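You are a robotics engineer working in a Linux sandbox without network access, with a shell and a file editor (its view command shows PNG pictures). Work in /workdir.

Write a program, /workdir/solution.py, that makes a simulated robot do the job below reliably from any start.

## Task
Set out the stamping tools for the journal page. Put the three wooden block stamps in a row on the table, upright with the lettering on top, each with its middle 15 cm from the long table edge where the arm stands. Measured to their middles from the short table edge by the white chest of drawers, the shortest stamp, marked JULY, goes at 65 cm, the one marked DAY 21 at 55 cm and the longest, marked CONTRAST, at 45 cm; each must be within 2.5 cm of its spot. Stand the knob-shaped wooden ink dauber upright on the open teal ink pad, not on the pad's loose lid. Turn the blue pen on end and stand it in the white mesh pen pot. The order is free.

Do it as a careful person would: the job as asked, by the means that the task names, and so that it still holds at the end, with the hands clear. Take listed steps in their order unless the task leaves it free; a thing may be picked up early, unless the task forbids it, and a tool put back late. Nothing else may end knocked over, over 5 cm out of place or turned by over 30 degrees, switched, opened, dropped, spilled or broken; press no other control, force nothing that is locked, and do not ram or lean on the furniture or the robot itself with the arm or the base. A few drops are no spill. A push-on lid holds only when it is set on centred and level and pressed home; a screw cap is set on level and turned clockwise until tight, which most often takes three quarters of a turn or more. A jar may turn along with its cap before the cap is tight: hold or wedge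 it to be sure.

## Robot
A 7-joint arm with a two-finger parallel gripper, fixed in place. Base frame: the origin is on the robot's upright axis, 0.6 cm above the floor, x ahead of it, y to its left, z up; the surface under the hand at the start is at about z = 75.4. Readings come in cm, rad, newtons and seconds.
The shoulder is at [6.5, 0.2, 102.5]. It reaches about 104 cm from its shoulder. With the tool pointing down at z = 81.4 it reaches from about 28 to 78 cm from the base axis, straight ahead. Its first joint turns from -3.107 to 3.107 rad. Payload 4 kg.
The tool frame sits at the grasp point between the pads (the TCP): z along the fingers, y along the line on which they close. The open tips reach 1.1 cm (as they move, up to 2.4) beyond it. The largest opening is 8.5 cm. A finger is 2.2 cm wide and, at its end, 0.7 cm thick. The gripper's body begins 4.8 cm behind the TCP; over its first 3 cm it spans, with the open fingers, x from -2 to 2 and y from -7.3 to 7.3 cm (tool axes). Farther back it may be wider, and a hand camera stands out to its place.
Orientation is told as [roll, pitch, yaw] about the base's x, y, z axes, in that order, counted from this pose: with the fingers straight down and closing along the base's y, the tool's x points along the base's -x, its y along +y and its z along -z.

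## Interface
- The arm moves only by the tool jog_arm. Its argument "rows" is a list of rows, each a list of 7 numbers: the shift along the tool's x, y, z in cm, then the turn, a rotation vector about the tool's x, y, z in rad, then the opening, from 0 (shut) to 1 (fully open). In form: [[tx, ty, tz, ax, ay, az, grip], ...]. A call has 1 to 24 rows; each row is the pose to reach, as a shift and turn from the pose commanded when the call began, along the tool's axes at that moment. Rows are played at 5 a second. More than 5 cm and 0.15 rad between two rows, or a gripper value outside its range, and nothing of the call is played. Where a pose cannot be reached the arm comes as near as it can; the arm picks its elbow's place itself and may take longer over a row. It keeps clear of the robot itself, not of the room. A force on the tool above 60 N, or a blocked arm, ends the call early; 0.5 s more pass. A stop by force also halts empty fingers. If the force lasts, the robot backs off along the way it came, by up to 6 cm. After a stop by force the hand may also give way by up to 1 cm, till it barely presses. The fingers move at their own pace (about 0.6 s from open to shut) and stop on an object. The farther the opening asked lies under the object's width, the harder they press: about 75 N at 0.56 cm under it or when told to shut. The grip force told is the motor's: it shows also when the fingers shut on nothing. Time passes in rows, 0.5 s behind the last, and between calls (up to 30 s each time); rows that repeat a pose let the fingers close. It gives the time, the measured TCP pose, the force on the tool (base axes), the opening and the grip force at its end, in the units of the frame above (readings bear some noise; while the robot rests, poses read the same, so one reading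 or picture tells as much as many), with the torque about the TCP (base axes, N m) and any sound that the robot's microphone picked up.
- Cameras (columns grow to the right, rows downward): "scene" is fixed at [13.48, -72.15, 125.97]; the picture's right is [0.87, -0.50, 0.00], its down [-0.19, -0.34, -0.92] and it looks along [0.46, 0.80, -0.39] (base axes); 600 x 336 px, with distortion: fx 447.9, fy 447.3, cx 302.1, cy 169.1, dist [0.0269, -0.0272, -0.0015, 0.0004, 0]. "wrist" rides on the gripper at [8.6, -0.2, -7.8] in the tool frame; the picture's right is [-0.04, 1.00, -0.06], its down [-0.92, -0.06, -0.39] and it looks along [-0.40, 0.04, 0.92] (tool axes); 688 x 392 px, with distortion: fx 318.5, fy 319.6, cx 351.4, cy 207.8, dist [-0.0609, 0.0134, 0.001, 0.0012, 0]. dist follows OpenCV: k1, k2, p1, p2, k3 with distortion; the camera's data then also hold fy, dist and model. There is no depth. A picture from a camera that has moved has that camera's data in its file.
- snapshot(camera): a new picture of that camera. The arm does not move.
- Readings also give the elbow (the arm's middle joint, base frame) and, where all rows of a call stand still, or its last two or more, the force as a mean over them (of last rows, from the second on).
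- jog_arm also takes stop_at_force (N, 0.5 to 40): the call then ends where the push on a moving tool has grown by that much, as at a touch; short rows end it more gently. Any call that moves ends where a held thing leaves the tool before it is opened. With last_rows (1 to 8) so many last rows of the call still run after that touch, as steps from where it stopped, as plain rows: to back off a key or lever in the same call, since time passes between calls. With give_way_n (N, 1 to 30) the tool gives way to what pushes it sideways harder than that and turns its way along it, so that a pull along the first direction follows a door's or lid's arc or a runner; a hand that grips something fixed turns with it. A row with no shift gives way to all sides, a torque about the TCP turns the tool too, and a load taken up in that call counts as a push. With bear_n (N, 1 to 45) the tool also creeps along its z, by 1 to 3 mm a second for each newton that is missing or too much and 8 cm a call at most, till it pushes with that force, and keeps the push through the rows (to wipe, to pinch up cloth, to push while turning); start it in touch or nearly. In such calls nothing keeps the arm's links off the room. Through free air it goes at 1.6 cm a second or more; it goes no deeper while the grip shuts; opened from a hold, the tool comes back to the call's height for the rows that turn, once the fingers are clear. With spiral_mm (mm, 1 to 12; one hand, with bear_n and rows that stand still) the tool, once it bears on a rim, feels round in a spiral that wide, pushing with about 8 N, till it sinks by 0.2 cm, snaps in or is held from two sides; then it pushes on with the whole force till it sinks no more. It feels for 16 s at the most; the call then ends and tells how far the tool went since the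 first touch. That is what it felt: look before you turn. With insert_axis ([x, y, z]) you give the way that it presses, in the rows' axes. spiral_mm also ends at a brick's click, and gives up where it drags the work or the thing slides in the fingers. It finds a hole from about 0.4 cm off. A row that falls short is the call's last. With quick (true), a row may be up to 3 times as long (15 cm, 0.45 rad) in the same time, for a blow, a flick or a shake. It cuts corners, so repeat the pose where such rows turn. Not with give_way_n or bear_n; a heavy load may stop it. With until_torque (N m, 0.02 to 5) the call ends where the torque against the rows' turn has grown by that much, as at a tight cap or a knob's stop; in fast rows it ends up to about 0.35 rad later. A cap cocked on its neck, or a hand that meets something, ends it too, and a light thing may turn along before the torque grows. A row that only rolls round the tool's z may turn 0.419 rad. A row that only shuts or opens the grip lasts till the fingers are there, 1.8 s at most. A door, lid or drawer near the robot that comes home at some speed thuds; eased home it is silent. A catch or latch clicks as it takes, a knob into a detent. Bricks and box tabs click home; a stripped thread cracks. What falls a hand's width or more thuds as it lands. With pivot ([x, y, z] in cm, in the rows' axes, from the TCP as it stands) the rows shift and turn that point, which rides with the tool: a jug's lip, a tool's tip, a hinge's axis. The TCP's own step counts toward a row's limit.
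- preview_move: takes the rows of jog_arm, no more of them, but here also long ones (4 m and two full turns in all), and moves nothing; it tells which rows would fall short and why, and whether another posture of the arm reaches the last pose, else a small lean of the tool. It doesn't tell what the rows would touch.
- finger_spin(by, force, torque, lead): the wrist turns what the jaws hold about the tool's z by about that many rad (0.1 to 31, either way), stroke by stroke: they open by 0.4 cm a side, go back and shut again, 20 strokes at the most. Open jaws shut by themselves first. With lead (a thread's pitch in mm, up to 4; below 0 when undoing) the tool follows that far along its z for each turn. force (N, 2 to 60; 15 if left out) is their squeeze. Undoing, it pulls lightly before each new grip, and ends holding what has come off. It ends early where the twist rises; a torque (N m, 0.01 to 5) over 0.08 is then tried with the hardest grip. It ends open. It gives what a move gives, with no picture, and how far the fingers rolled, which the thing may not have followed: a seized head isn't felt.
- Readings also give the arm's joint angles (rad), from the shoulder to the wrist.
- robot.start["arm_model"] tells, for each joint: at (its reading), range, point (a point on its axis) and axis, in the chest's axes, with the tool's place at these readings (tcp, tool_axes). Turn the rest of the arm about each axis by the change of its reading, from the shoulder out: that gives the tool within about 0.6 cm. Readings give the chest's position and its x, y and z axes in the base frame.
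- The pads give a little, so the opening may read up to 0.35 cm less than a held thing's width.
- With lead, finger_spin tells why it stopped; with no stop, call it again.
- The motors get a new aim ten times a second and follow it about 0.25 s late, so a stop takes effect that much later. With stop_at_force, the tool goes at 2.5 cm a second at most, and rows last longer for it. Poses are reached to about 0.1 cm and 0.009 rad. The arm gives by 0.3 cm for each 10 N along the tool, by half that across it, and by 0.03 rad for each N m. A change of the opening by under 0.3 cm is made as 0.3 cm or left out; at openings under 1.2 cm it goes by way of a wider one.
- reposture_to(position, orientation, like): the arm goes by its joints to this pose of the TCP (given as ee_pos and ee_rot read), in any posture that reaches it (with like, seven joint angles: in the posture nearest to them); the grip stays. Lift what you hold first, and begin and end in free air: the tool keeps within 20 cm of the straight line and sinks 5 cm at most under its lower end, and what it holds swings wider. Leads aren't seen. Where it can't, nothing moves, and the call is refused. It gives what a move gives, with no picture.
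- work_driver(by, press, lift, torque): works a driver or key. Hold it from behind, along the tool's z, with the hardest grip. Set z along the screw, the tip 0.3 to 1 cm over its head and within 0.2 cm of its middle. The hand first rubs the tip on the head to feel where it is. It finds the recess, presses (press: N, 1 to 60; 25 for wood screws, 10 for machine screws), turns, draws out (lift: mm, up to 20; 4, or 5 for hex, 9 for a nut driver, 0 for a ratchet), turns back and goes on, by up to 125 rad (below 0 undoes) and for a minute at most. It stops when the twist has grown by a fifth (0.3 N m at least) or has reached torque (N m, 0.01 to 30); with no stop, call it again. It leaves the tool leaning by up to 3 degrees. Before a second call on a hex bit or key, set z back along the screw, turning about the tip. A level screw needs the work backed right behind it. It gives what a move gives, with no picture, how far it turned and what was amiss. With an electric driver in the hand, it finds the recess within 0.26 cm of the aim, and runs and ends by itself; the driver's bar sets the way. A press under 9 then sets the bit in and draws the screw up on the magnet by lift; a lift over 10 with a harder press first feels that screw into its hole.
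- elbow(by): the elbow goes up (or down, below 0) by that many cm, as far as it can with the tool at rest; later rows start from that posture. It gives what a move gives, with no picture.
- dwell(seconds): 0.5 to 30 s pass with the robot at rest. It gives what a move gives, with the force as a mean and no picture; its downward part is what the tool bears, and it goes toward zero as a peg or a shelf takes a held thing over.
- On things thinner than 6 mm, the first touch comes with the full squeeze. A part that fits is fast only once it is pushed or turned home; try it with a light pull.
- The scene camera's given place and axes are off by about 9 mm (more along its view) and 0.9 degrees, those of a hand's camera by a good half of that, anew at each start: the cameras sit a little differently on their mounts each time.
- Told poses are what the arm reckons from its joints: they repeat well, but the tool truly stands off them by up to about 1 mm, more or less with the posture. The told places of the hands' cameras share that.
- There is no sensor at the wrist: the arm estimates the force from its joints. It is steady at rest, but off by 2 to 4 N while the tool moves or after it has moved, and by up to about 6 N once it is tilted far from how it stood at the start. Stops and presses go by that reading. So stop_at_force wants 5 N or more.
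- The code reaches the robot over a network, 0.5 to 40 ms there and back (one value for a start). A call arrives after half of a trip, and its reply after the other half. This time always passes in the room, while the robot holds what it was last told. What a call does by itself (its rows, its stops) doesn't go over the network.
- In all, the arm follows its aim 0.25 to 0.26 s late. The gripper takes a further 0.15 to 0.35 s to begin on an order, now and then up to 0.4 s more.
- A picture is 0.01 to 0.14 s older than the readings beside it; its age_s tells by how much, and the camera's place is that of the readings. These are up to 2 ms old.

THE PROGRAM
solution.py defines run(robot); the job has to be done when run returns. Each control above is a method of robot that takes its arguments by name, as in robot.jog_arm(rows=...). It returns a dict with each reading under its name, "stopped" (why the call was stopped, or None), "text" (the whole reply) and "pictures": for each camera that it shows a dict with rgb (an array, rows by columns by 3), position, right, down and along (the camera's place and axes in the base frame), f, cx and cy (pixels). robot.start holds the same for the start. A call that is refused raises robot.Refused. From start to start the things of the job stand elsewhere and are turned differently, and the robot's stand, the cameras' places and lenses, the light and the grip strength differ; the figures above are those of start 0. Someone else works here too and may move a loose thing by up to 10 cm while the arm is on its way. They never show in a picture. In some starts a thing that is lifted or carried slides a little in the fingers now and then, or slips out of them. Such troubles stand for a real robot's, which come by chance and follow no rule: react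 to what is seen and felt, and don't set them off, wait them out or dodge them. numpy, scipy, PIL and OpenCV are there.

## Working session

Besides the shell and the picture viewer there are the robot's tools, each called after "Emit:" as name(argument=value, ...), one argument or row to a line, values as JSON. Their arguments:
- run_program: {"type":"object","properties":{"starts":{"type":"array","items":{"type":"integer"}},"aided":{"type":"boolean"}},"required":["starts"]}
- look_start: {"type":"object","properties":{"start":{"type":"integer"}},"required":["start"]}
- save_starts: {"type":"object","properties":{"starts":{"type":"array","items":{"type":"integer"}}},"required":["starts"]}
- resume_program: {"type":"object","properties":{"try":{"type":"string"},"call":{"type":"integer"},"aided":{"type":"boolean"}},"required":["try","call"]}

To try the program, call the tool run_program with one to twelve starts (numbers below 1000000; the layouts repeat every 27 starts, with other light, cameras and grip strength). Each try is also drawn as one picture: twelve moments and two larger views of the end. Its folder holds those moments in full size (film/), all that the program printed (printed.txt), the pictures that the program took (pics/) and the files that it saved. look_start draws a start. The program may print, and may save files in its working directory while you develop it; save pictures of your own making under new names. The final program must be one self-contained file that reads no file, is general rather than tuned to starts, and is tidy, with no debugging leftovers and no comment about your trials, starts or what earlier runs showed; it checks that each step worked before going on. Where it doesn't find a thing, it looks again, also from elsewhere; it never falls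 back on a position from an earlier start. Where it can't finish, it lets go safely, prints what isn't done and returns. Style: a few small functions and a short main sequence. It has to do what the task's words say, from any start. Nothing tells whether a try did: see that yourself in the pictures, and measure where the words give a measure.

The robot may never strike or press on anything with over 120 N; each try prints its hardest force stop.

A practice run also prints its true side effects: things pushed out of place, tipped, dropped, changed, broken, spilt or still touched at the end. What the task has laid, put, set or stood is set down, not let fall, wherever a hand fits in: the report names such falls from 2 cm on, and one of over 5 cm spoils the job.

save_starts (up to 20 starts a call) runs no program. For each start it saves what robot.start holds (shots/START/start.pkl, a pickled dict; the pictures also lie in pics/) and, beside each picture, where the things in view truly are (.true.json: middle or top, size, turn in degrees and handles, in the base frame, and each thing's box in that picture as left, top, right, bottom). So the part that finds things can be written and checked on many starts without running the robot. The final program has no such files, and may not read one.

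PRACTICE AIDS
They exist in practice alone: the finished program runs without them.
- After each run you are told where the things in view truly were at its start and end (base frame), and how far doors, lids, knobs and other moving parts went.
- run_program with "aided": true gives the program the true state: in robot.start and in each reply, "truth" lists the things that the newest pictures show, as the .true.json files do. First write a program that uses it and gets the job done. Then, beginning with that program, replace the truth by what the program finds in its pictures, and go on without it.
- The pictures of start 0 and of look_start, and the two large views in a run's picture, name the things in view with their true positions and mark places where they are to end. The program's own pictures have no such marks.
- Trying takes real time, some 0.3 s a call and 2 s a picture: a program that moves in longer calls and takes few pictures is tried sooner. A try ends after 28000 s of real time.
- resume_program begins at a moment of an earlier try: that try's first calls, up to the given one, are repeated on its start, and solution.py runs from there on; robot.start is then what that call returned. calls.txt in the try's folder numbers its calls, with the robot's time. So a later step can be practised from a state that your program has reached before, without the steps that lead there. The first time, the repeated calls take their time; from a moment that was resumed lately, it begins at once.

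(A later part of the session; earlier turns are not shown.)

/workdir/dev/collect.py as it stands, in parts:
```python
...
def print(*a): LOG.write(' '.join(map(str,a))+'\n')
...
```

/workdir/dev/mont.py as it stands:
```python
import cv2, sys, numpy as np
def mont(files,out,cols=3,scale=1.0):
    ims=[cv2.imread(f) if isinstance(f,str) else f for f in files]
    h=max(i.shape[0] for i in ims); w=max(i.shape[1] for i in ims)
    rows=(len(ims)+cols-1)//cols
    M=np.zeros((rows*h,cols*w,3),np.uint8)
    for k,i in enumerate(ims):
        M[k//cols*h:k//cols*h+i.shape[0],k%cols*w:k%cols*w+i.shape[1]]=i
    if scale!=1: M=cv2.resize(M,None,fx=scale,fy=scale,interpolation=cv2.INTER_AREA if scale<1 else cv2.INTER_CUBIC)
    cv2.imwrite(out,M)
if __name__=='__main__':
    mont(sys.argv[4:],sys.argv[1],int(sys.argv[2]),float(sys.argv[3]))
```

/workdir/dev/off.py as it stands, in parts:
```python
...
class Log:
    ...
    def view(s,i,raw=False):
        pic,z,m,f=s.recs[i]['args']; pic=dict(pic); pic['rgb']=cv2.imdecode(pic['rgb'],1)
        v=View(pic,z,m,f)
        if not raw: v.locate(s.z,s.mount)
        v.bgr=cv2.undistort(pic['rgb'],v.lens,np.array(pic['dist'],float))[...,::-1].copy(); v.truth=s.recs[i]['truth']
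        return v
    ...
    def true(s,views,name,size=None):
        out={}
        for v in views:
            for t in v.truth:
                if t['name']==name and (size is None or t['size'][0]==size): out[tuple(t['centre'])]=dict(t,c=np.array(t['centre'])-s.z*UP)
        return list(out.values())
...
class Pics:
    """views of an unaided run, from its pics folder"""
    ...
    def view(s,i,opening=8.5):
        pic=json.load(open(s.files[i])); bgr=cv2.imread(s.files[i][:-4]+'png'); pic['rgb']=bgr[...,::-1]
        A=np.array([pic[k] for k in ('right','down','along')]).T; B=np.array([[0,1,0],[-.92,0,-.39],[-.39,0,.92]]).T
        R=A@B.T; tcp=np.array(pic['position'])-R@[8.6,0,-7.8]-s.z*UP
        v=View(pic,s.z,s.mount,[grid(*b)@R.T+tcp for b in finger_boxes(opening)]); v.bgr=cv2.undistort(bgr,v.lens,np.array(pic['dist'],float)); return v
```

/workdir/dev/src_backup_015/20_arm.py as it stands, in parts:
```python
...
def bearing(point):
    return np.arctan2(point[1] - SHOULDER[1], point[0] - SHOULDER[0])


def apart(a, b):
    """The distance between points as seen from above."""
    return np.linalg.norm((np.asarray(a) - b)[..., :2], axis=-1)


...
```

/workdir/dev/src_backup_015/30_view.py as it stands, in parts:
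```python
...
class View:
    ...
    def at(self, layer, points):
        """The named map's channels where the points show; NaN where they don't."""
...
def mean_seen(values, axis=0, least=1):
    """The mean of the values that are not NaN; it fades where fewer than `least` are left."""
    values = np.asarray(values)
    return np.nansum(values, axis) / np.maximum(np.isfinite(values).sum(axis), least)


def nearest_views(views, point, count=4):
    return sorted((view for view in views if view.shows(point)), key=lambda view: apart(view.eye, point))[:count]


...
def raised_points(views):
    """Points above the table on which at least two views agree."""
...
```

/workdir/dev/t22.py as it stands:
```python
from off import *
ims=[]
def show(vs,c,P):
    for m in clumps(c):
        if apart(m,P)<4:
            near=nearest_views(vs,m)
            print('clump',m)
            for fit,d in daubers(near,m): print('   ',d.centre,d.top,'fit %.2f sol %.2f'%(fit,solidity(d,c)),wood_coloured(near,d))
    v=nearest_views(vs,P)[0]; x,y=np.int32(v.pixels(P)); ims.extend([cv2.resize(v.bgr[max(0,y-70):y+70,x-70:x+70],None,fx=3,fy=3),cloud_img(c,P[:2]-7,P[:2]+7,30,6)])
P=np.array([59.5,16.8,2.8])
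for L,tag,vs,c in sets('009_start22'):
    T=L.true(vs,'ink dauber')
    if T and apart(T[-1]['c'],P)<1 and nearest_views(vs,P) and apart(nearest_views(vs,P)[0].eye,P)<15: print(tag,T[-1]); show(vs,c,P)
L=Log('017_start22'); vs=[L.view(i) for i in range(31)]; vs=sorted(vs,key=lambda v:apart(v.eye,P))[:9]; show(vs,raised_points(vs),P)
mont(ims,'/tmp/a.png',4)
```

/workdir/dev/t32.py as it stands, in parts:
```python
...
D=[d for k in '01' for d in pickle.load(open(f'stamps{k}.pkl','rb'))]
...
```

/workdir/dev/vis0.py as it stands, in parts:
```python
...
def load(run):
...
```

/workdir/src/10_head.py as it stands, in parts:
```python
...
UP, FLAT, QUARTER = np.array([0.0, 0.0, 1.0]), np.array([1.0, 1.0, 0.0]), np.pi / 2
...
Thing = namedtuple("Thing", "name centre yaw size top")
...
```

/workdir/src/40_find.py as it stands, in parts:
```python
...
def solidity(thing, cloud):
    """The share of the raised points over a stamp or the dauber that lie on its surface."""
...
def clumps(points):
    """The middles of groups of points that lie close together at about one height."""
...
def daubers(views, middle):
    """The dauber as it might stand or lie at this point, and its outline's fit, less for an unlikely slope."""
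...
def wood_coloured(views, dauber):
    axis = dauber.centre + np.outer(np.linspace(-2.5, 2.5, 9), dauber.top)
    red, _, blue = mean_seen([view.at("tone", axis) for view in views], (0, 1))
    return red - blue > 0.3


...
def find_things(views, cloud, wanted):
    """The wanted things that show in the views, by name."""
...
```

```bash
cd /workdir && cat src/20_arm.py src/60_move.py
```

```text
# ---------------------------------------------------------------- geometry

def wrap(angle):
    return (angle + np.pi) % (2 * np.pi) - np.pi


def level(angle):
    """The level unit vector, or vectors, at this angle."""
    return np.array([np.cos(angle), np.sin(angle), 0 * angle]).T


def spin(angle):
    return Rotation.from_euler("z", angle).as_matrix()


def bearing(point):
    return np.arctan2(point[1] - SHOULDER[1], point[0] - SHOULDER[0])


def apart(a, b):
    """The distance between points as seen from above."""
    return np.linalg.norm((np.asarray(a) - b)[..., :2], axis=-1)


def grid(*axes):
    return np.stack(np.meshgrid(*axes, indexing="ij"), axis=-1).reshape(-1, len(axes))


def sheet(centre, reach, cell):
    """A level square of points round the centre, as rows (x) by columns (y) by 3."""
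    ticks = np.arange(-reach, reach + cell / 2, cell)
    return (grid(ticks, ticks, [0.0]) + centre).reshape(len(ticks), len(ticks), 3)


def box_points(box, spacing=0.6):
    return grid(*(np.linspace(a, b, 2 + int(abs(b - a) / spacing)) for a, b in box))


def body(thing):
    return box_points(np.outer(thing.size, [-0.5, 0.5])) @ spin(thing.yaw).T + thing.centre


def upright(thing):
    return thing.top[2] > 0.7


def depth(thing, way):
    """How far the thing reaches from its centre along this way."""
    return abs(way @ spin(thing.yaw)) @ thing.size / 2


def within(thing, points, margin):
    """Which points lie over the thing, or no more than the margin beside it."""
    return (abs((points - thing.centre) @ spin(thing.yaw)) < thing.size / 2 + margin)[:, :2].all(1)


def tool_axes(pose):
    return Rotation.from_euler("ZXY", [pose.heading, pose.roll, -pose.lean]).as_matrix() * [1, -1, -1]


def raised(pose, by):
    return pose._replace(tcp=pose.tcp + by * UP)


def arc(start, goal, stride):
    """Poses a stride apart, from the start to the goal, on an arc round the shoulder."""
    def polar(pose):
        turn = bearing(pose.tcp)
        return np.array([apart(pose.tcp, SHOULDER), turn, pose.tcp[2], turn + wrap(pose.heading - turn), *pose[2:]])
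    a, b = polar(start), polar(goal)
    way, turning = np.linalg.norm((b - a)[:3] * [1, max(a[0], b[0]), 1]), np.linalg.norm((b - a)[3:])
    return [Pose(SHOULDER * FLAT + radius * level(turn) + z * UP, *angles)
            for radius, turn, z, *angles in np.linspace(a, b, 2 + int(max(way / stride, turning / 0.1)))]


def tip_reach(opening):
    """How far the fingertips stand out beyond the TCP."""
    return 2.4 - 1.3 * (max(opening, 0) / FULL_OPENING) ** 2.5


def finger_boxes(opening):
    """Boxes, in tool axes, round the pads, knuckles and linkage of both fingers."""
    half, tip = opening / 2, tip_reach(opening)
    return [box for s in (-1, 1) for box in (
        ((-1.1, 1.1), (s * half, s * (half + 0.7)), (tip - 2.0, tip)),
        ((-1.1, 1.1), (s * half, s * (half + 1.4)), (tip - 3.8, tip - 2.0)),
        ((-1.6, 1.6), (s * half, s * (half + 2.6)), (tip - 6.0, tip - 3.8)),
        ((-2.0, 2.0), (s * 1.0, s * (6.2 + half / 4)), (-7.8, tip - 6.0)))]


@lru_cache(maxsize=None)
def hand_points(opening):
    """Points, in tool axes, that fill the fingers and, with room to spare, the wrist and the camera."""
    bulk = [((-5.5, 5.5), (-5.5, 5.5), (-34, -9.5)), ((2, 12), (-3, 3), (-12, -5.4))]
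    return np.vstack([box_points(box, 0.9) for box in finger_boxes(opening)] + [box_points(box, 2) for box in bulk])


# ---------------------------------------------------------------- the arm

class Arm:
    """Moves the hand and takes its pictures."""

    def __init__(self, robot):
        self.robot, self.state = robot, robot.start
        self.table_z, self.mount, self.asked = ROUGH_TABLE_Z, np.zeros(6), FULL_OPENING
        camera = robot.start["pictures"]["wrist"]
        self.camera = (np.array(camera["position"]) - self.state["ee_pos"]) @ self.axes
        self.view_lean = np.arccos(camera["along"] @ self.axes[:, 2]) - 0.1

    @property
    def tcp(self):
        return np.array(self.state["ee_pos"]) - self.table_z * UP

    @property
    def axes(self):
        return Rotation.from_euler("xyz", self.state["ee_rot"]).as_matrix() @ FINGERS_DOWN

    @property
    def pose(self):
        x, y, z = self.axes.T
        return Pose(self.tcp, np.arctan2(y[0], -y[1]), np.arctan2(x[2], -z[2]), -np.arcsin(y[2]))

    @property
    def holding(self):
        return self.state["finger_force"] > 5 and self.state["opening"] > self.asked + 0.3

    @property
    def twisted(self):
        joints = self.state["joint angles"]
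        return max(abs(joints[2]) / 1.0, abs(joints[4]) / 1.7, abs(joints[6]) / 2.0) > 1

    def strain(self, pose):
        """How awkward the pose is for the arm with its elbow up and forward; infinite out of reach."""
        fingers = level(pose.heading) * np.sin(pose.lean) - UP * np.cos(pose.lean)
        wrist = pose.tcp + self.table_z * UP - HAND * fingers
        span, turn = np.linalg.norm(wrist - SHOULDER), bearing(wrist)
        if not 26 < span < 72.3 or abs(wrap(pose.heading - turn)) > 2.3 or abs(turn) > 1.5:
            return np.inf
        rise = (np.arcsin((wrist - SHOULDER)[2] / span)
                + np.arccos((UPPER_ARM ** 2 + span ** 2 - FOREARM ** 2) / (2 * UPPER_ARM * span)))
        elbow = SHOULDER + UPPER_ARM * (np.cos(rise) * level(turn) + np.sin(rise) * UP)
        if rise > 1.5 or (wrist - elbow) @ fingers / FOREARM < np.cos(1.9):
            return np.inf
        return 0.5 * ((span - 51) / 20) ** 6 + 0.3 * turn ** 2 + 0.15 * wrap(pose.heading - turn) ** 2

    def reaches(self, pose):
        return np.isfinite(self.strain(pose))

    def follow(self, poses, stride=4.0, **guard):
        """Move through the poses; False if the move was stopped or fell short."""
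        steps = [step for a, b in zip([self.pose, *poses], poses) for step in arc(a, b, stride)[1:]]
        for first in range(0, len(steps), 24):
            part, tcp, axes = steps[first:first + 24], self.tcp, self.axes
            rows = [[*((step.tcp - tcp) @ axes), *Rotation.from_matrix(axes.T @ tool_axes(step)).as_rotvec(),
                     self.asked / FULL_OPENING] for step in part]
            self.state = self.robot.jog_arm(rows=np.array(rows).tolist(), **guard)
            twist = Rotation.from_matrix(self.axes.T @ tool_axes(part[-1])).magnitude()
            if self.state["stopped"] or np.linalg.norm(self.tcp - part[-1].tcp) > 0.9 or twist > 0.04:
                return False
        return True

    def sink(self, pose, stride):
        """Sink towards the pose; True if a touch, felt twice at one height, or a lost load ended it."""
        held = self.holding
        for _ in range(5):
            before = self.tcp[2]
            if self.follow([pose], stride, stop_at_force=TOUCH_FORCE):
                return False
            if before - self.tcp[2] < 0.2 or held != self.holding:
                break
        return bool(self.state["stopped"])

    def jaws(self, opening):
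        self.asked = float(np.clip(opening, 0, FULL_OPENING))
        self.state = self.robot.jog_arm(rows=[[0, 0, 0, 0, 0, 0, self.asked / FULL_OPENING]] * 3)

    def rest(self, seconds):
        self.state = self.robot.dwell(seconds=seconds)

    def untwist(self):
        """Bring the arm, high over the table, into its plain posture with the camera outward."""
        self.follow([raised(self.pose, max(0.0, 27 - self.tcp[2]))])
        for turn, radius in product((np.clip(bearing(self.tcp), -0.6, 0.6), 0.0, 0.3), (48, 42, 54)):
            pose = Pose(SHOULDER * FLAT + radius * level(turn) + (self.table_z + 28) * UP, turn, 0.2)
            angles = Rotation.from_matrix(tool_axes(pose) @ FINGERS_DOWN).as_euler("xyz")
            with suppress(self.robot.Refused):
                self.state = self.robot.reposture_to(position=pose.tcp.tolist(), orientation=angles.tolist(),
                                                     like=[float(turn), 0.3, 0, 1.5, 0, 1.1, 0])
                return

    def viewpoint(self, spot, height, heading):
        """A pose that shows the spot from this camera height, as straight from above as can be."""
        for lean in sorted(np.arange(-0.25, 0.9, 0.04), key=lambda lean: abs(lean - self.view_lean)):
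            eye = Pose(spot * FLAT + height * (UP + np.tan(self.view_lean - lean) * level(heading)), heading, lean)
            pose = eye._replace(tcp=eye.tcp - tool_axes(eye) @ self.camera)
            if self.reaches(pose):
                return pose
        return None

    def view(self):
        self.rest(0.5)
        picture = self.robot.snapshot(camera="wrist")["pictures"]["wrist"]
        fingers = [grid(*box) @ self.axes.T + self.tcp for box in finger_boxes(self.state["opening"])]
        return View(picture, self.table_z, self.mount, fingers)


# ---------------------------------------------------------------- planning a move

def grips(thing):
    """The ways to take the thing, each as a point on it, its width there and a heading."""
    if thing.name in STAMP_SIZES:
        point = thing.centre + (thing.size[2] / 2 - 1.2) * UP
        return [(point, thing.size[1 - k % 2], thing.yaw + k * QUARTER) for k in range(4)]
    along = thing.yaw + np.array([0, np.pi])
    if thing.name == "pen":
        holds = [(PEN_LENGTH / 2 - 1.4, PEN_WIDTH, along)]
    elif upright(thing):
        holds = [(KNOB_HEIGHT - DAUBER_HEIGHT / 2, KNOB_WIDTH, bearing(thing.centre) + np.arange(-1.2, 1.3, 0.4))]
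    else:
        holds = [(KNOB_HEIGHT - DAUBER_HEIGHT / 2, KNOB_WIDTH, along), (0.0, DAUBER_HEIGHT, along + QUARTER),
                 (0.7 - DAUBER_HEIGHT / 2, DAUBER_FOOT, along)]
    return [(thing.centre + up * thing.top, width, heading) for up, width, headings in holds for heading in headings]


def picks(thing, side):
    """Poses that take the thing, each with its width and the flip that turns this side of it up."""
    gap = 0.12 if thing.name == "pen" else 0.45
    for (point, width, heading), lean in product(grips(thing), np.arange(-0.55, 1.25, 0.05)):
        if abs(side @ level(heading + QUARTER)) < 0.3:
            flip, fingers = np.arctan2(side @ level(heading), side[2]), tool_axes(Pose(point, heading, lean))[:, 2]
            tip = point + 1.2 * fingers
            for up, slant, middle in ((UP, lean, point), (side, lean + flip, thing.centre)):
                tip += up * max(0, gap + 1.1 * abs(np.sin(slant)) - (tip - middle) @ up - depth(thing, up))
            yield Pose(tip - tip_reach(width) * fingers, heading, lean), width, flip


def plans(arm, thing, spot, side, yaw):
    """Ways to stand the thing on the spot with this side up, best at this yaw, and how awkward each is."""
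    best_lean, weight = {"pen": (0.0, 6), "dauber": (0.5, 3 * upright(thing))}.get(thing.name, (0.1, 0.5))
    for pick, width, flip in picks(thing, side):
        picking = arm.strain(pick) + arm.strain(raised(pick, 8)) + weight * (pick.lean - best_lean) ** 2
        square = pick.heading + yaw - thing.yaw
        headings = [square, square + np.pi, *(bearing(spot) + np.arange(-1.8, 1.9, 0.3))]
        for heading in headings if np.isfinite(picking) else ():
            place = Pose(spot + depth(thing, side) * UP, heading, pick.lean + flip)
            turn, new_yaw = tool_axes(place) @ tool_axes(pick).T, thing.yaw + heading - pick.heading
            size = abs(spin(-new_yaw) @ turn @ spin(thing.yaw)) @ thing.size
            placed = Thing(thing.name, place.tcp, new_yaw, size, turn @ thing.top)
            place = place._replace(tcp=place.tcp + turn @ (pick.tcp - thing.centre))
            askew = 3 * abs(np.sin(new_yaw - yaw)) if thing.name in STAMP_SIZES and upright(thing) else 0
            cost = picking + arm.strain(place) + 0.5 * place.lean ** 2 + askew + 0.3 * size[2] + 0.1 * width
            for play in (3.0, 2.0, 1.2) if np.isfinite(cost) else ():
                opening = min(width + play * (0.6 if thing.name == "pen" else 1), FULL_OPENING)
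                yield cost - 0.3 * play, Plan(pick, place, width, opening, placed)


def load_points(thing, pose):
    return (body(thing) - pose.tcp) @ tool_axes(pose)


def best_plan(table, thing, spot, sides, leeway):
    """The easiest plan that keeps the hand clear of other things and of earlier snags, or None."""
    def trouble(pose, opening):
        overlap = tight.overlap(hand_points(opening) @ tool_axes(pose).T + pose.tcp)
        snags = sum(apart(pose.tcp, snag.tcp) < 2 and abs(wrap(pose.heading - snag.heading)) < 0.35
                    and abs(pose.lean - snag.lean) < 0.2 for snag in table.snags)
        return np.inf if overlap > 0 else 2 * snags
    obstacles = table.obstacles(but=thing.name)
    tight, wide = Relief(obstacles - leeway * UP, 0.25), Relief(obstacles, 1.5)
    options = [(cost + trouble(plan.pick, plan.opening) + trouble(plan.place, plan.opening), plan)
               for side in sides for cost, plan in plans(table.arm, thing, spot, side, table.yaw + QUARTER)]
    for _, plan in sorted((option for option in options if np.isfinite(option[0])), key=lambda option: option[0]):
        if all(map(table.arm.reaches, table.route(plan.pick, plan.place, wide, load_points(thing, plan.pick)))):
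            return plan
    return None


def plan_move(table, thing, spot):
    """A plan that takes the thing to its spot or, failing that, to a bare one where it is easier to take."""
    bare, flank = table.bare_spot(thing.centre, but=thing.name), level(thing.yaw + QUARTER)
    aims = [(spot, [thing.top])] if upright(thing) or thing.name == "pen" else []
    if not aims:
        aims.append((bare, [flank, -flank] if thing.top[2] < -0.7 else [thing.top]))
    if apart(bare, thing.centre) > 2:
        aims.append((bare, [UP]))
    for leeway, (aim, sides) in product((0.0, 0.8), aims):
        if plan := best_plan(table, thing, aim, sides, leeway):
            return plan
    raise Setback("the fingers cannot get at it")


# ---------------------------------------------------------------- moving a thing

def unmoved(table, thing):
    """Whether a last view shows the thing where it was; a doubt that a closer look has dispelled stays so."""
    if still_there(table.arm.view(), thing) or any(apart(thing.centre, spot) < 0.5 for spot in table.doubts):
        return True
    table.doubts.append(thing.centre)
    return False


def grip(arm, plan):
    """Shut the fingers, anew and higher up if their tips bear on something; False if they miss the thing."""
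    for higher in (0.4, 0.8, 1.2):
        before = arm.tcp[2]
        arm.jaws(plan.width - 1.3)
        if arm.tcp[2] < before + 0.2:
            return arm.holding and abs(arm.state["opening"] - plan.width) < 0.9
        arm.jaws(plan.opening)
        arm.follow([raised(plan.pick, higher)])
    return False


def take(table, thing, plan):
    """Lower the fingers round the thing, seeing that it stays there, and grip it."""
    arm = table.arm
    arrived = table.travel(plan.pick)
    arm.jaws(plan.opening)
    for pose, stride in ((raised(plan.pick, 3.5), 0.5), (plan.pick, 0.3)):
        if arrived:
            arm.sink(pose, stride)
        if np.linalg.norm(arm.tcp - pose.tcp) > 0.8:
            table.snags.append(plan.pick)
            raise Setback("the fingers did not get round it")
        if not unmoved(table, thing):
            raise Setback("it seems to have moved")
    if not grip(arm, plan):
        arm.jaws(plan.opening)
        table.snags.append(plan.pick)
        raise Setback("the grip missed it")
    table.cloud = table.cloud[~within(thing, table.cloud, 0.7)]


def deliver(table, load, pose, placed):
    """Carry the load low over the table and lower it till it rests as placed; False if it does not."""
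    arm, relief = table.arm, Relief(table.obstacles(but=placed.name), 1.5)
    if not (arm.holding and arm.follow(table.route(arm.pose, pose, relief, load), 2.0)):
        return False
    pad = table.things.get("pad")
    if pad and apart(pad.centre, placed.centre) < TOLERANCE and not unmoved(table, pad):
        return False
    touched = arm.sink(raised(pose, 1.3), 0.5) or arm.sink(raised(pose, -2), 0.2)
    return touched and arm.holding and arm.tcp[2] < pose.tcp[2] + 1.4


def let_go(arm):
    """Lower whatever the hand still holds till it rests, and open the fingers round it."""
    if arm.holding:
        arm.sink(raised(arm.pose, -arm.tcp[2]), 0.3)
    arm.jaws(arm.state["opening"] + 2.5)


def move(table, thing, plan):
    """Move the thing as planned. If it can't be set down there, it goes back to where it was."""
    arm, load = table.arm, load_points(thing, plan.pick)
    take(table, thing, plan)
    for pose, placed in ((plan.place, plan.placed), (plan.pick, thing)):
        if deliver(table, load, pose, placed):
            arm.jaws(plan.opening)
            table.things[thing.name] = placed
            return
        if arm.holding:
            table.snags.append(pose)
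    let_go(arm)
    table.things[thing.name] = thing._replace(centre=(arm.tcp + arm.axes @ load.mean(0)) * FLAT + UP)
    arm.rest(4)
    raise Setback("it was lost on the way")
```

```bash
cd /workdir && cat dev/off.py dev/t55.py dev/reg.py; ls runs | sed 's/_start.*//' | sort | uniq -c
```

```text
import pickle, glob, time, os, sys
sys.path.insert(0,'/workdir/dev')
for _f in sorted(glob.glob('/workdir/src/*.py')): exec(compile(open(_f).read(),_f,'exec'))
from mont import mont
np.set_printoptions(precision=2, suppress=True, linewidth=200)
RUNS=['008_start18']+['009_start%d'%k for k in (13,14,16,17,19,21,22,23)]
class Log:
    def __init__(s,run):
        s.run=run; d=pickle.load(open(f'/workdir/runs/{run}/log.pkl','rb')); s.recs=d['views']; s.truth=d['truth']
        s.z=s.recs[-1]['args'][1]; s.mount=s.recs[-1]['args'][2]
        T=s.truth.get(('craft table front strip',120.0))
        if T:
            s.th=np.radians(T['yaw']+90); s.O=np.array(T['top'])-12.8*level(s.th)-85*level(s.th+QUARTER)-s.z*UP
    def idx(s,tag): return [i for i,r in enumerate(s.recs) if r['tag']==tag]
    def view(s,i,raw=False):
        pic,z,m,f=s.recs[i]['args']; pic=dict(pic); pic['rgb']=cv2.imdecode(pic['rgb'],1)
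        v=View(pic,z,m,f)
        if not raw: v.locate(s.z,s.mount)
        v.bgr=cv2.undistort(pic['rgb'],v.lens,np.array(pic['dist'],float))[...,::-1].copy(); v.truth=s.recs[i]['truth']
        return v
    def views(s,tag): return [s.view(i) for i in s.idx(tag)]
    def true(s,views,name,size=None):
        out={}
        for v in views:
            for t in v.truth:
                if t['name']==name and (size is None or t['size'][0]==size): out[tuple(t['centre'])]=dict(t,c=np.array(t['centre'])-s.z*UP)
        return list(out.values())
def cloud_img(P,lo,hi,k=8,zmax=8):
    lo=np.array(lo,float);hi=np.array(hi,float); im=np.zeros((int((hi-lo)[0]*k),int((hi-lo)[1]*k),3),np.uint8)
    P=P[np.argsort(P[:,2])]; ij=((hi-P[:,:2])*k).astype(int); ok=(ij>=0).all(1)&(ij<im.shape[:2]).all(1)
    if ok.any(): im[ij[ok,0],ij[ok,1]]=cv2.applyColorMap(np.uint8(np.clip(P[ok,2]/zmax,0,1)*225+20)[:,None],cv2.COLORMAP_TURBO)[:,0]
    return im
OLD=['../dev/old/%d'%k for k in (0,1,8,15,18,20)]
import re
def looks(run):
    L=Log(run); out=[]
    for line in open(f'/workdir/runs/{run}/notes.txt'):
        m=re.match(r'LOOK v(\d+):(\d+) cpu\d+ \[ \[(.*?)\] (.*?)\] ->',line)
        if m: out.append((list(range(int(m[1]),int(m[2]))),np.array(m[3].split(),float),m[4],line))
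    return L,out
NEW=['010_start24','010_start25','012_start13']+['013_start%d'%k for k in (26,27,28,30,32,33)]
NAMES={'JULY':('rubber stamp',4.0),'DAY 21':('rubber stamp',5.0),'CONTRAST':('rubber stamp',5.8),'dauber':('ink dauber',None),'pad':('teal ink pad',None),'pot':('pen pot',None)}
def sets(run):
    """(tag, views, cloud) for survey and distinct looks"""
    if run in RUNS:
        L=Log(run); C=pickle.load(open(f'/workdir/runs/{run}/clouds.pkl','rb'))
        for tag,c in C.items(): yield L,tag,L.views(tag),c
        return
    L,ls=looks(run); f=f'/workdir/runs/{run}/clouds.pkl'; C=pickle.load(open(f,'rb')) if os.path.exists(f) else {}
    seen=[]
    for idx,spot,name,line in [(list(range(31)),np.zeros(3),'survey','')]+ls:
        if any(n==name and apart(s,spot)<1.5 for n,s in seen): continue
        seen.append((name,spot)); vs=[L.view(i) for i in idx]
        if idx[0] not in C: C[idx[0]]=raised_points(vs); pickle.dump(C,open(f,'wb'))
        yield L,name if name=='survey' else f'{name}{idx[0]}',vs,C[idx[0]]
NEW2=['014_start%d'%k for k in (29,31,34,35,36,37,38,39)]+['015_start%d'%k for k in range(40,50)]
import json
class Pics:
    """views of an unaided run, from its pics folder"""
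    def __init__(s,run,z):
        s.files=sorted(glob.glob(f'/workdir/runs/{run}/pics/*_wrist.json'),key=lambda f:int(os.path.basename(f).split('_')[0]))[1:]; s.z=z; s.mount=np.zeros(6)
        f=f'/workdir/runs/{run}/mount.npy'
        if not os.path.exists(f): np.save(f,fit_mount([s.view(i) for i in range(31)],z))
        s.mount=np.load(f)
    def view(s,i,opening=8.5):
        pic=json.load(open(s.files[i])); bgr=cv2.imread(s.files[i][:-4]+'png'); pic['rgb']=bgr[...,::-1]
        A=np.array([pic[k] for k in ('right','down','along')]).T; B=np.array([[0,1,0],[-.92,0,-.39],[-.39,0,.92]]).T
        R=A@B.T; tcp=np.array(pic['position'])-R@[8.6,0,-7.8]-s.z*UP
        v=View(pic,s.z,s.mount,[grid(*b)@R.T+tcp for b in finger_boxes(opening)]); v.bgr=cv2.undistort(bgr,v.lens,np.array(pic['dist'],float)); return v
from off import *
exec(''.join(open('t22.py').readlines()[1:9]))
L=Pics('021_start55',75.3); P=np.array([58.2,39.6,5]); print(L.mount)
ov=[L.view(i) for i in range(31)]; vs=sorted(ov,key=lambda v:apart(v.eye,P))[:10]
print([(ov.index(v),v.eye,v.shows(P)) for v in vs[:6]]); show(vs,raised_points(vs),P)
for v in nearest_views(vs,P)[1:3]: x,y=np.int32(v.pixels(P)); ims.append(cv2.resize(v.bgr[max(0,y-70):y+70,max(0,x-70):x+70],None,fx=3,fy=3))
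mont(ims,'/tmp/a.png',4)
L=Pics('021_start56',75.0); n=len(L.files); print(n)
mont([L.files[i][:-4]+'png' for i in (89,96,101,108,113,n-40,n-36,n-31,n-26)],'/tmp/b.png',3,0.7)
from off import *
import warnings; warnings.simplefilter('error',RuntimeWarning)
NAMES['pen']=('fineliner pen',None)
runs=sys.argv[2:] or RUNS+NEW+NEW2
n=0
for run in runs[int(sys.argv[1])::2]:
    for L,tag,vs,cloud in sets(run):
        F=find_things(vs,cloud,[*JOBS,'pad','pot'])
        for name,key in NAMES.items():
            T=L.true(vs,*key); f=F.get(name)
            if f:
                t=min(T,key=lambda t:apart(t['c'],f.centre),default=None); n+=1
                if not t or apart(t['c'],f.centre)>(0.9 if name=='pen' else 0.5) or upright(f)!=(t['tilt']<45): print(run,tag,'WRONG',name,f.centre,f.top,t and (t['c'],t['tilt']),'off %.0f'%apart(vs[-1].eye,f.centre),flush=True)
            elif T and name!='pen' and (tag=='survey' or apart(T[-1]['c'],vs[-1].points(vs[-1].lens[None,:2,2],0.)[0])<8): print(run,tag,'MISSED',name,T[-1]['c'],T[-1]['tilt'],flush=True)
print('found',n)
      1 002
      1 004
      1 005
     12 006
      8 007
      1 008
      8 009
      2 010
      1 011
      1 012
      8 013
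     10 014
     10 015
      1 016
      1 017
      1 018
      1 019
      1 020
     10 021
```

```bash
cd /workdir && cat dev/t22.py dev/daubdata.py dev/daubtest.py; ls runs/021_start55; cat runs/021_start55/printed.txt; ls runs/021_start55/pics | wc -l; cmp solution.py <(cat src/*.py) && echo same
```

```text
from off import *
ims=[]
def show(vs,c,P):
    for m in clumps(c):
        if apart(m,P)<4:
            near=nearest_views(vs,m)
            print('clump',m)
            for fit,d in daubers(near,m): print('   ',d.centre,d.top,'fit %.2f sol %.2f'%(fit,solidity(d,c)),wood_coloured(near,d))
    v=nearest_views(vs,P)[0]; x,y=np.int32(v.pixels(P)); ims.extend([cv2.resize(v.bgr[max(0,y-70):y+70,x-70:x+70],None,fx=3,fy=3),cloud_img(c,P[:2]-7,P[:2]+7,30,6)])
P=np.array([59.5,16.8,2.8])
for L,tag,vs,c in sets('009_start22'):
    T=L.true(vs,'ink dauber')
    if T and apart(T[-1]['c'],P)<1 and nearest_views(vs,P) and apart(nearest_views(vs,P)[0].eye,P)<15: print(tag,T[-1]); show(vs,c,P)
L=Log('017_start22'); vs=[L.view(i) for i in range(31)]; vs=sorted(vs,key=lambda v:apart(v.eye,P))[:9]; show(vs,raised_points(vs),P)
mont(ims,'/tmp/a.png',4)
from off import *
runs=['012_start13','013_start26','009_start17','016_start16','009_start16','017_start22','009_start14','013_start27','013_start28','009_start13'][int(sys.argv[1])::2]; out=[]
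for run in runs:
    for L,tag,vs,cloud in sets(run):
        for m in clumps(cloud):
            near=nearest_views(vs,m)
            if len(near)>1 and apart(near[0].eye,m)<0.55*near[0].eye[2]:
                T=L.true(near,'ink dauber')
                for fit,d in daubers(near,m):
                    t=min(T,key=lambda t:apart(t['c'],d.centre),default=None)
                    axis=d.centre+np.outer(np.linspace(-2.5,2.5,9),d.top)
                    tone=mean_seen([v.at('tone',axis) for v in near])
                    out.append(dict(run=run,tag=tag,c=d.centre,top=d.top,fit=fit,sol=solidity(d,cloud),tone=tone,true=t and (t['c'],t['tilt'])))
    print(run,len(out),flush=True)
pickle.dump(out,open('/workdir/dev/daub%s.pkl'%sys.argv[1],'wb'))
from off import *
D=[d for k in '01' for d in pickle.load(open(f'daub{k}.pkl','rb'))]
for d in D:
    d['up']=d['top'][2]>0.7; t=d['tone'].mean(0); d['rb']=t[0]-t[2]; d['rg']=t[0]-t[1]; d['minrb']=np.sort(d['tone'][:,0]-d['tone'][:,2])[1]
    d['conf']=d['fit']*(d['sol']**0.5/0.23 if d['up'] else d['sol']/0.32)
    d['near']=bool(d['true']) and apart(d['true'][0],d['c'])<2.5
    d['ok']=d['near'] and (d['true'][1]<30)==d['up']
def best(ds):
    o={}
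    for d in sorted(ds,key=lambda d:d['conf']): o[d['run'],d['tag']]=d
    return sorted(o.values(),key=lambda d:d['conf'])
def pr(d): print('  ',d['run'],d['tag'],d['c'],d['top'],'conf %.2f fit %.2f sol %.2f rb %.2f rg %.2f minrb %.2f'%(d['conf'],d['fit'],d['sol'],d['rb'],d['rg'],d['minrb']),d['near'] and d['true'][1])
for up in (True,False):
    P=best([d for d in D if d['up']==up and d['ok']]); N=best([d for d in D if d['up']==up and not d['ok'] and d['rb']>0.3])
    print('up',up,'pos',len(P),'minrb',np.sort([d['minrb'] for d in P])[:5],'rb',np.sort([d['rb'] for d in P])[:5]); [pr(d) for d in P[:5 if up else 12]]; print(' neg'); [pr(d) for d in N[-(4 if up else 12):]]
print('=====')
for k in (0,0.3,0.5):
    for d in D:
        if not d['up']: d['conf']=d['fit']*d['sol']/0.32*(1-k*abs(d['top'][2]+0.09))
    P=best([d for d in D if not d['up'] and d['ok']])
    print(k,[('%.2f'%d['conf'],int(round(np.degrees(np.arccos(d['top'][2]))-d['true'][1]))) for d in P])
for d in D:
    if (d['run'],d['tag'])==('013_start27','dauber105') and d['ok']: pr(d); print(d['true'])
calls.txt
film
film.png
mount.npy
pics
printed.txt
solution.py
JULY: it seems to have moved; looking again
CONTRAST: it was lost on the way; looking again
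Not done: dauber, as the dauber is not to be found
574
same
```

```bash
cd /workdir/dev && export OMP_NUM_THREADS=1 OPENCV_FOR_THREADS_NUM=1 && cat > t55b.py <<'EOF'
from off import *
L=Pics('021_start55',75.3); P=np.array([58.2,39.6,5])
eyes=np.array([json.load(open(f))['position'] for f in L.files]); eyes[:,2]-=L.z
hi=[i for i,e in enumerate(eyes) if abs(e[2]-32)<0.4]
print(len(eyes),hi)
def rep(vs,tag):
    c=raised_points(vs); m=apart(c,P)<3; print(tag,'views',len(vs),'points near',m.sum(),np.histogram(c[m,2],np.arange(0,9))[0])
    for mid in clumps(c):
        if apart(mid,P)<4:
            near=nearest_views(vs,mid); print('  clump',mid,len(near),apart(near[0].eye,mid)/near[0].eye[2])
            for fit,d in daubers(near,mid): print('     ',d.centre,d.top,'fit %.2f sol %.2f'%(fit,solidity(d,c)),wood_coloured(near,d))
    mid=np.array([58.2,39.6,6.1]); near=nearest_views(vs,mid)
    for fit,d in daubers(near,mid): print('   forced',d.centre,d.top,'fit %.2f sol %.2f'%(fit,solidity(d,c)),wood_coloured(near,d))
    return c
c1=rep([L.view(i) for i in range(31)],'first')
groups=np.split(hi,np.where(np.diff(hi)>3)[0]+1); print([(g[0],g[-1]) for g in groups])
C={0:(list(range(31)),c1)}
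for g in groups:
    if len(g)>20: C[g[0]]=(list(g),rep([L.view(i) for i in g],'second'))
pickle.dump(C,open('c55.pkl','wb'))
EOF
time python3 t55b.py
```

```text
285 [174, 175, 176, 177, 178, 179, 180, 181, 182, 183, 184, 185, 186, 187, 188, 189, 190, 191, 192, 193, 194, 195, 196, 197, 198, 199, 200, 201, 202, 203, 204, 205, 206, 207, 208, 209, 210, 216, 217, 218, 219, 220, 243, 244, 245, 246, 247, 248, 249, 250, 251, 252, 253, 254, 255, 256, 257, 258, 259, 260, 261, 262, 263, 264, 265, 266, 267, 268, 269, 270, 271, 272, 273, 274, 275, 276, 277, 278, 279]
first views 31 points near 42 [ 0 30  3  0  0  1  8  0]
  clump [59.43 39.47  1.81] 4 0.12399763239809934
      [60.41 39.61  0.79] [ 0.42  0.9  -0.09] fit 0.27 sol 0.35 False
      [60.31 39.44  1.07] [ 0.36  0.87 -0.34] fit 0.31 sol 0.35 False
      [60.35 39.43  0.63] [0.33 0.93 0.15] fit 0.28 sol 0.23 False
      [60.55 39.43  1.23] [0.4  0.84 0.37] fit 0.22 sol 0.33 False
   forced [58.22 39.56  3.69] [0. 0. 1.] fit 0.45 sol 0.37 True
   forced [58.23 39.57  3.72] [0. 0. 1.] fit 0.45 sol 0.37 True
[(np.int64(174), np.int64(210)), (np.int64(216), np.int64(220)), (np.int64(243), np.int64(279))]
second views 37 points near 50 [ 0 35  0  0  0 11  4  0]
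  clump [58.05 38.6   5.93] 4 0.10382497704287352
      [58.28 39.5   3.57] [0. 0. 1.] fit 0.39 sol 0.60 True
      [58.28 39.51  3.56] [0. 0. 1.] fit 0.39 sol 0.60 True
      [59.63 39.8   5.25] [-0.98 -0.18 -0.09] fit 0.29 sol 0.52 True
      [59.25 39.72  4.93] [-0.92 -0.17 -0.34] fit 0.22 sol 0.00 True
      [59.65 39.8   5.17] [-0.98 -0.14  0.15] fit 0.24 sol 0.52 True
      [59.59 39.86  5.01] [-0.9  -0.22  0.37] fit 0.18 sol 0.52 True
  clump [58.84 38.7   1.46] 4 0.12742281715661988
      [61.21 41.8   1.11] [-0.01  1.   -0.09] fit 0.26 sol 0.30 False
      [61.19 41.78  0.67] [-0.06  0.94 -0.34] fit 0.25 sol 0.15 False
      [60.97 41.7   0.75] [-0.03  0.99  0.15] fit 0.24 sol 0.45 False
      [60.76 41.38  0.95] [-0.14  0.92  0.37] fit 0.20 sol 0.39 False
   forced [58.27 39.5   3.53] [0. 0. 1.] fit 0.40 sol 0.60 True
   forced [58.29 39.51  3.56] [0. 0. 1.] fit 0.39 sol 0.60 True
second views 37 points near 114 [ 1 81  6  0  0  7 19  0]
  clump [58.33 38.79  6.42] 4 0.11455919051785694
      [58.29 39.44  3.61] [0. 0. 1.] fit 0.38 sol 0.69 True
      [58.29 39.49  3.6 ] [0. 0. 1.] fit 0.38 sol 0.72 True
  clump [58.77 38.97  1.67] 4 0.12931435054086907
      [61.2  38.07  0.87] [ 0.91  0.4  -0.09] fit 0.30 sol 0.35 False
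      [60.71 38.11  1.23] [ 0.88  0.32 -0.34] fit 0.23 sol 0.33 False
      [61.   38.01  1.07] [0.95 0.26 0.15] fit 0.29 sol 0.30 False
      [60.73 37.92  1.35] [0.88 0.29 0.37] fit 0.29 sol 0.15 False
   forced [58.3  39.43  3.61] [0. 0. 1.] fit 0.38 sol 0.69 True
   forced [58.31 39.49  3.56] [0. 0. 1.] fit 0.38 sol 0.72 True
real	2m23.345s
user	2m21.479s
sys	0m1.435s
```

```bash
cd /workdir/dev && ls ../shots | tr '\n' ' '; cat > rng.py <<'EOF'
import json,glob,numpy as np
rows={}
for f in glob.glob('/workdir/shots/*/pics/*.true.json'):
    d=json.load(open(f)); d=d if isinstance(d,list) else d.get('things',d)
    for t in d:
        c=t.get('centre') or t.get('top')
        rows.setdefault((t['name'],),{})[f.split('/')[3],round(t['size'][0])]=(c,t['size'])
for k,v in rows.items():
    c=np.array([x[0] for x in v.values()]); s=np.array([x[1] for x in v.values()])
    r=np.hypot(c[:,0]-6,c[:,1]); b=np.arctan2(c[:,1],c[:,0]-6)
    print('%-28s n%3d x %5.0f..%5.0f y %5.0f..%5.0f r %3.0f..%3.0f b %5.2f..%5.2f  z %5.1f size %s'%(k[0],len(c),c[:,0].min(),c[:,0].max(),c[:,1].min(),c[:,1].max(),r.min(),r.max(),b.min(),b.max(),c[:,2].mean(),s.mean(0).round(1)))
EOF
python3 rng.py
```

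```text
0 1 10 11 12 13 14 15 16 17 18 19 2 20 21 22 23 24 25 26 3 4 5 6 7 8 9 Traceback (most recent call last):
  File "/workdir/dev/rng.py", line 7, in <module>
    rows.setdefault((t['name'],),{})[f.split('/')[3],round(t['size'][0])]=(c,t['size'])
                                                                             ~^^^^^^^^
KeyError: 'size'
```

```bash
cd /workdir/dev && export OMP_NUM_THREADS=1 OPENCV_FOR_THREADS_NUM=1 && cat > t55c.py <<'EOF'
from off import *
L=Pics('021_start55',75.3); P=np.array([58.2,39.6,5])
eyes=np.array([json.load(open(f))['position'] for f in L.files]); eyes[:,2]-=L.z
i=0
while i<len(eyes):
    j=i
    while j+1<len(eyes) and abs(eyes[j+1][2]-eyes[i][2])<0.35: j+=1
    print(i,j,eyes[j]); i=j+1
EOF
python3 t55c.py; sed -i "s/round(t\['size'\]\[0\])\]=(c,t\['size'\])/round(t.get('size',[0,0,0])[0])]=(c,t.get('size',[0,0,0]))/" rng.py; python3 rng.py 2>&1 | tail -60
```

```text
0 30 [ 71.43 -40.07  40.64]
31 35 [69.64 -1.66 28.11]
36 36 [74.86 -5.92 15.78]
37 46 [76.76 -4.75 28.21]
47 47 [80.77 -7.87 16.58]
48 48 [80.78 -7.83 13.07]
49 58 [68.81 21.4  28.18]
59 59 [76.73 22.15 14.6 ]
60 60 [76.67 22.12 11.11]
61 70 [70.32 12.   28.1 ]
71 71 [78.56 11.16 14.09]
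72 72 [78.59 11.14 10.56]
73 101 [38.48 21.9  27.79]
102 102 [43.08 16.36 27.62]
103 122 [42.92 16.48 27.79]
123 123 [39.18 23.46 12.91]
124 124 [39.09 23.53  9.27]
125 144 [57.88 10.46 28.19]
145 149 [51.73  0.25 27.81]
150 155 [47.73 -4.65 27.87]
156 159 [51.68  0.25 27.84]
160 160 [52.68 12.63  8.52]
161 161 [52.79 12.61  4.96]
162 166 [ 47.3  -19.82  28.13]
167 167 [ 57.01 -24.01  11.97]
168 168 [ 57.01 -24.04   8.24]
169 173 [42.32 16.72 28.2 ]
174 210 [ 76.64 -43.29  32.11]
211 215 [55.29 18.21 27.52]
216 220 [ 45.51 -14.29  31.9 ]
221 221 [69.74 19.84 13.38]
222 222 [69.76 19.81  9.92]
223 227 [ 46.33 -14.17  34.02]
228 242 [41.98 16.94 28.12]
243 279 [ 76.66 -43.35  31.94]
280 284 [ 46.26 -14.56  34.14]
rubber stamp                 n 81 x    66..   79 y   -40..   22 r  63.. 80 b -0.57.. 0.33  z  77.3 size [4.9 2.3 2.5]
craft table front strip      n 25 x    28..   40 y    20..   53 r  36.. 57 b  0.59.. 1.18  z  76.1 size [120.  23.]
ink dauber                   n 27 x    50..   78 y    -1..   40 r  45.. 73 b -0.01.. 0.65  z  79.7 size [3.2 3.2 6.6]
teal ink pad                 n 27 x    80..   90 y   -10..   32 r  75.. 86 b -0.12.. 0.41  z  77.1 size [7.9 7.9 1.4]
fineliner pen                n 27 x    54..   64 y   -14..   18 r  49.. 59 b -0.26.. 0.36  z  76.5 size [ 1.   0.9 12.6]
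pen pot                      n 27 x    24..   48 y   -55..  -11 r  32.. 60 b -1.18..-0.34  z  81.0 size [8.  8.  9.8]
white paint lid              n  7 x    50..   58 y    21..   41 r  55.. 67 b  0.40.. 0.67  z  78.2 size [0. 0. 0.]
pen cap                      n 10 x    61..   64 y   -15..    7 r  55.. 59 b -0.25.. 0.13  z  76.7 size [1.2 0.9 3.5]
orange paint lid             n  6 x    50..   57 y    24..   38 r  55.. 61 b  0.45.. 0.71  z  78.3 size [0. 0. 0.]
blue paint lid               n  6 x    52..   59 y    28..   41 r  58.. 64 b  0.49.. 0.73  z  79.1 size [0. 0. 0.]
chipboard tag                n 14 x    51..   64 y   -37..   -1 r  47.. 62 b -0.64..-0.02  z  76.1 size [ 6.  11.   0.2]
mint paint lid               n  2 x    54..   57 y    33..   42 r  61.. 64 b  0.57.. 0.72  z  77.8 size [0. 0. 0.]
bright paint strip           n  2 x    54..   57 y    31..   41 r  60.. 63 b  0.55.. 0.70  z  76.9 size [16.9  2.3  1.6]
teal paint lid               n  1 x    57..   57 y    36..   36 r  63.. 63 b  0.61.. 0.61  z  77.3 size [0. 0. 0.]
yellow paint lid             n  1 x    58..   58 y    39..   39 r  65.. 65 b  0.64.. 0.64  z  77.3 size [0. 0. 0.]
sheet music scrap            n  6 x    54..   60 y   -50..  -28 r  57.. 69 b -0.80..-0.51  z  75.7 size [0. 0. 0.]
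blotted tag                  n  3 x    55..   59 y   -56..  -38 r  62.. 77 b -0.82..-0.66  z  76.0 size [ 6.  11.   0.2]
```

```bash
cd /workdir/dev && export OMP_NUM_THREADS=1 OPENCV_FOR_THREADS_NUM=1 && head -c 1500 ../runs/021_start55/calls.txt; grep -n "stop_at_force" ../runs/021_start55/calls.txt | head -5 | cut -c1-400; cat > t55d.py <<'EOF'
from off import *
L=Pics('021_start55',75.3); P=np.array([58.2,39.6,5])
C=pickle.load(open('c55.pkl','rb'))
for k,(idx,c) in C.items():
    if k==0: continue
    for op in (8.5,5.2):
        vs=[L.view(i,op) for i in idx]
        if op!=8.5: c=raised_points(sorted(vs,key=lambda v:apart(v.eye,P))[:14])
        c=c[apart(c,P)<12]; m=apart(c,P)<3
        print(k,op,np.histogram(c[m,2],np.arange(0,9))[0],find_things(vs,c,['dauber']))
        d=Thing('dauber',np.array([58.25,39.5,3.55]),0.,np.array([3.2,3.2,6.6]),UP); near=nearest_views(vs,d.centre+2.5*UP)
        axis=d.centre+np.outer(np.linspace(-2.5,2.5,9),d.top); t=mean_seen([v.at('tone',axis) for v in near],(0,1)); print('   rb',t[0]-t[2],[v.eye for v in near])
EOF
time python3 t55d.py
```

```text
1 1.2 s jog_arm
2 7.8 s reposture_to
3 13.3 s jog_arm
4 14.2 s jog_arm
5 15.2 s dwell
6 15.2 s snapshot
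7 17.4 s jog_arm
8 18.4 s dwell
9 18.4 s snapshot
10 20.6 s jog_arm
11 21.6 s dwell
12 21.6 s snapshot
13 23.8 s jog_arm
14 24.8 s dwell
15 24.8 s snapshot
16 27.0 s jog_arm
17 28.0 s dwell
18 28.0 s snapshot
19 29.9 s jog_arm
20 30.9 s dwell
21 30.9 s snapshot
22 32.7 s jog_arm
23 33.7 s dwell
24 33.7 s snapshot
25 35.5 s jog_arm
26 36.5 s dwell
27 36.5 s snapshot
28 38.3 s jog_arm
29 39.3 s dwell
30 39.4 s snapshot
31 41.1 s jog_arm
32 42.2 s dwell
33 42.2 s snapshot
34 44.0 s jog_arm
35 45.0 s dwell
36 45.0 s snapshot
37 46.8 s jog_arm
38 47.8 s dwell
39 47.8 s snapshot
40 49.6 s jog_arm
41 50.6 s dwell
42 50.6 s snapshot
43 52.9 s jog_arm
44 53.9 s dwell
45 53.9 s snapshot
46 56.0 s jog_arm
47 57.0 s dwell
48 57.0 s snapshot
49 59.0 s jog_arm
50 60.1 s dwell
51 60.1 s snapshot
52 62.1 s jog_arm
53 63.1 s dwell
54 63.1 s snapshot
55 65.1 s jog_arm
56 66.1 s dwell
57 66.1 s snapshot
58 68.1 s jog_arm
59 69.1 s dwell
60 69.1 s snapshot
61 71.1 s jog_arm
62 72.1 s dwell
63 72.1 s snapshot
64 74.1 s jog_arm
65 75.1 s dwell
66 75.2 s snapshot
67 77.3 s jog_arm
68 78.3 s dwell
69 78.3 s snapshot
70 80.4 s jog_arm
71 81.4 s dwell
72 81.4 s snapshot
73 84.0 s jog_arm
74 85.0 s dwell
75 85.0 s snapshot
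76 86.8 s jog_arm
77 87.8 s dwell
78 87.8 s snapshot
79 89.6 s jog_arm
80 90.6 s dwell
81 90.6 s snapshot
82 92.6 s jog_arm
83 93.6 s dwell
84 93.6 s snapshot
85 95.5 s jog_arm
86 174 8.5 [ 0 35  0  0  0 11  4  0] {'dauber': Thing(name='dauber', centre=array([58.28, 39.5 ,  3.57]), yaw=np.float64(0.020000000000000004), size=array([3.2, 3.2, 6.6]), top=array([0., 0., 1.]))}
   rb 0.4966854254404704 [array([55.09, 37.07, 32.08]), array([65.92, 31.18, 32.08]), array([76.36, 43.13, 32.13]), array([76.08, 30.48, 32.07])]
174 5.2 [ 1 47  1  0  0  6  6  0] {}
   rb 0.4831392765045166 [array([55.09, 37.07, 32.08]), array([65.92, 31.18, 32.08]), array([76.08, 30.48, 32.07]), array([64.49, 18.76, 32.04])]
243 8.5 [ 1 81  6  0  0  7 19  0] {'dauber': Thing(name='dauber', centre=array([58.29, 39.49,  3.6 ]), yaw=np.float64(-0.05), size=array([3.2, 3.2, 6.6]), top=array([0., 0., 1.]))}
   rb 0.5283393065134684 [array([55.11, 37.  , 32.13]), array([65.89, 31.15, 32.13]), array([76.41, 43.04, 32.3 ]), array([76.15, 30.52, 32.04])]
243 5.2 [  0 105   6   0   0   4  17   0] {'dauber': Thing(name='dauber', centre=array([58.3 , 39.47,  3.69]), yaw=np.float64(-0.060000000000000005), size=array([3.2, 3.2, 6.6]), top=array([0., 0., 1.]))}
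   rb 0.5202499230702717 [array([55.11, 37.  , 32.13]), array([65.89, 31.15, 32.13]), array([76.15, 30.52, 32.04]), array([64.55, 18.8 , 32.11])]
real	0m52.476s
user	0m51.914s
sys	0m0.412s
```

```bash
cd /workdir/dev && export OMP_NUM_THREADS=1 OPENCV_FOR_THREADS_NUM=1 && cat > t55e.py <<'EOF'
from off import *
rows=[]
for s in range(27):
    for f in glob.glob(f'/workdir/shots/{s}/pics/*scene*.true.json'):
        d=json.load(open(f)); d=d if isinstance(d,list) else d.get('things',d)
        T=[t for t in d if t['name'].startswith('craft table')]; D=[t for t in d if t['name']=='ink dauber'][0]
        rows.append((s,T and T[0]['top'][:2],T and T[0]['yaw'],D['centre'][:2],round(bearing(D['centre']),2)))
for r in sorted(rows,key=lambda r:r[1][1] if r[1] else 0): print(r)
o=[r[0] for r in sorted(rows,key=lambda r:r[1][1] if r[1] else 99)]
mont([glob.glob(f'/workdir/shots/{s}/pics/*scene.png')[0] for s in o[:4]+[1,o[-3]]],'/tmp/a.png',2,1.3); print(o[:4]+[1,o[-3]])
EOF
python3 t55e.py
```

```text
(17, [], [], [58.8, 6.2], np.float64(0.12))
(22, [], [], [68.4, 9.1], np.float64(0.14))
(15, [35.6, 19.8], -83.0, [72.8, 5.5], np.float64(0.08))
(2, [38.3, 21.7], -97.0, [71.4, -0.9], np.float64(-0.01))
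(8, [36.3, 24.0], -95.0, [59.9, 0.8], np.float64(0.01))
(23, [36.0, 26.9], -96.0, [50.6, 1.6], np.float64(0.04))
(5, [34.9, 27.3], -95.0, [50.1, 12.5], np.float64(0.28))
(14, [30.2, 29.0], -89.0, [50.5, 16.4], np.float64(0.35))
(10, [35.8, 30.2], -90.0, [78.3, 6.5], np.float64(0.09))
(18, [35.6, 30.6], -90.0, [76.4, 13.8], np.float64(0.19))
(11, [35.2, 30.7], -91.0, [55.5, 15.3], np.float64(0.3))
(7, [35.6, 30.8], -83.0, [64.8, 9.9], np.float64(0.17))
(26, [34.8, 31.3], -91.0, [51.5, 11.0], np.float64(0.24))
(20, [39.8, 31.8], -94.0, [57.0, 12.0], np.float64(0.23))
(4, [32.0, 32.8], -85.0, [52.6, 17.5], np.float64(0.36))
(25, [32.5, 33.4], -87.0, [65.9, 16.0], np.float64(0.26))
(6, [29.6, 33.5], -84.0, [63.8, 19.4], np.float64(0.32))
(9, [33.8, 33.5], -88.0, [64.4, 9.9], np.float64(0.17))
(3, [33.9, 34.1], -89.0, [69.6, 8.7], np.float64(0.14))
(13, [30.6, 34.9], -86.0, [51.6, 13.2], np.float64(0.28))
(24, [33.5, 36.3], -92.0, [67.6, 8.8], np.float64(0.14))
(0, [36.4, 39.1], -86.0, [59.2, 14.1], np.float64(0.26))
(12, [31.3, 40.7], -89.0, [63.4, 25.3], np.float64(0.42))
(19, [39.2, 41.3], -88.0, [61.3, 25.9], np.float64(0.44))
(21, [32.0, 42.7], -88.0, [70.9, 28.1], np.float64(0.41))
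(16, [38.1, 44.6], -97.0, [74.3, 22.6], np.float64(0.32))
(1, [27.8, 52.6], -84.0, [58.2, 39.6], np.float64(0.65))
[15, 2, 8, 23, 1, 1]
```

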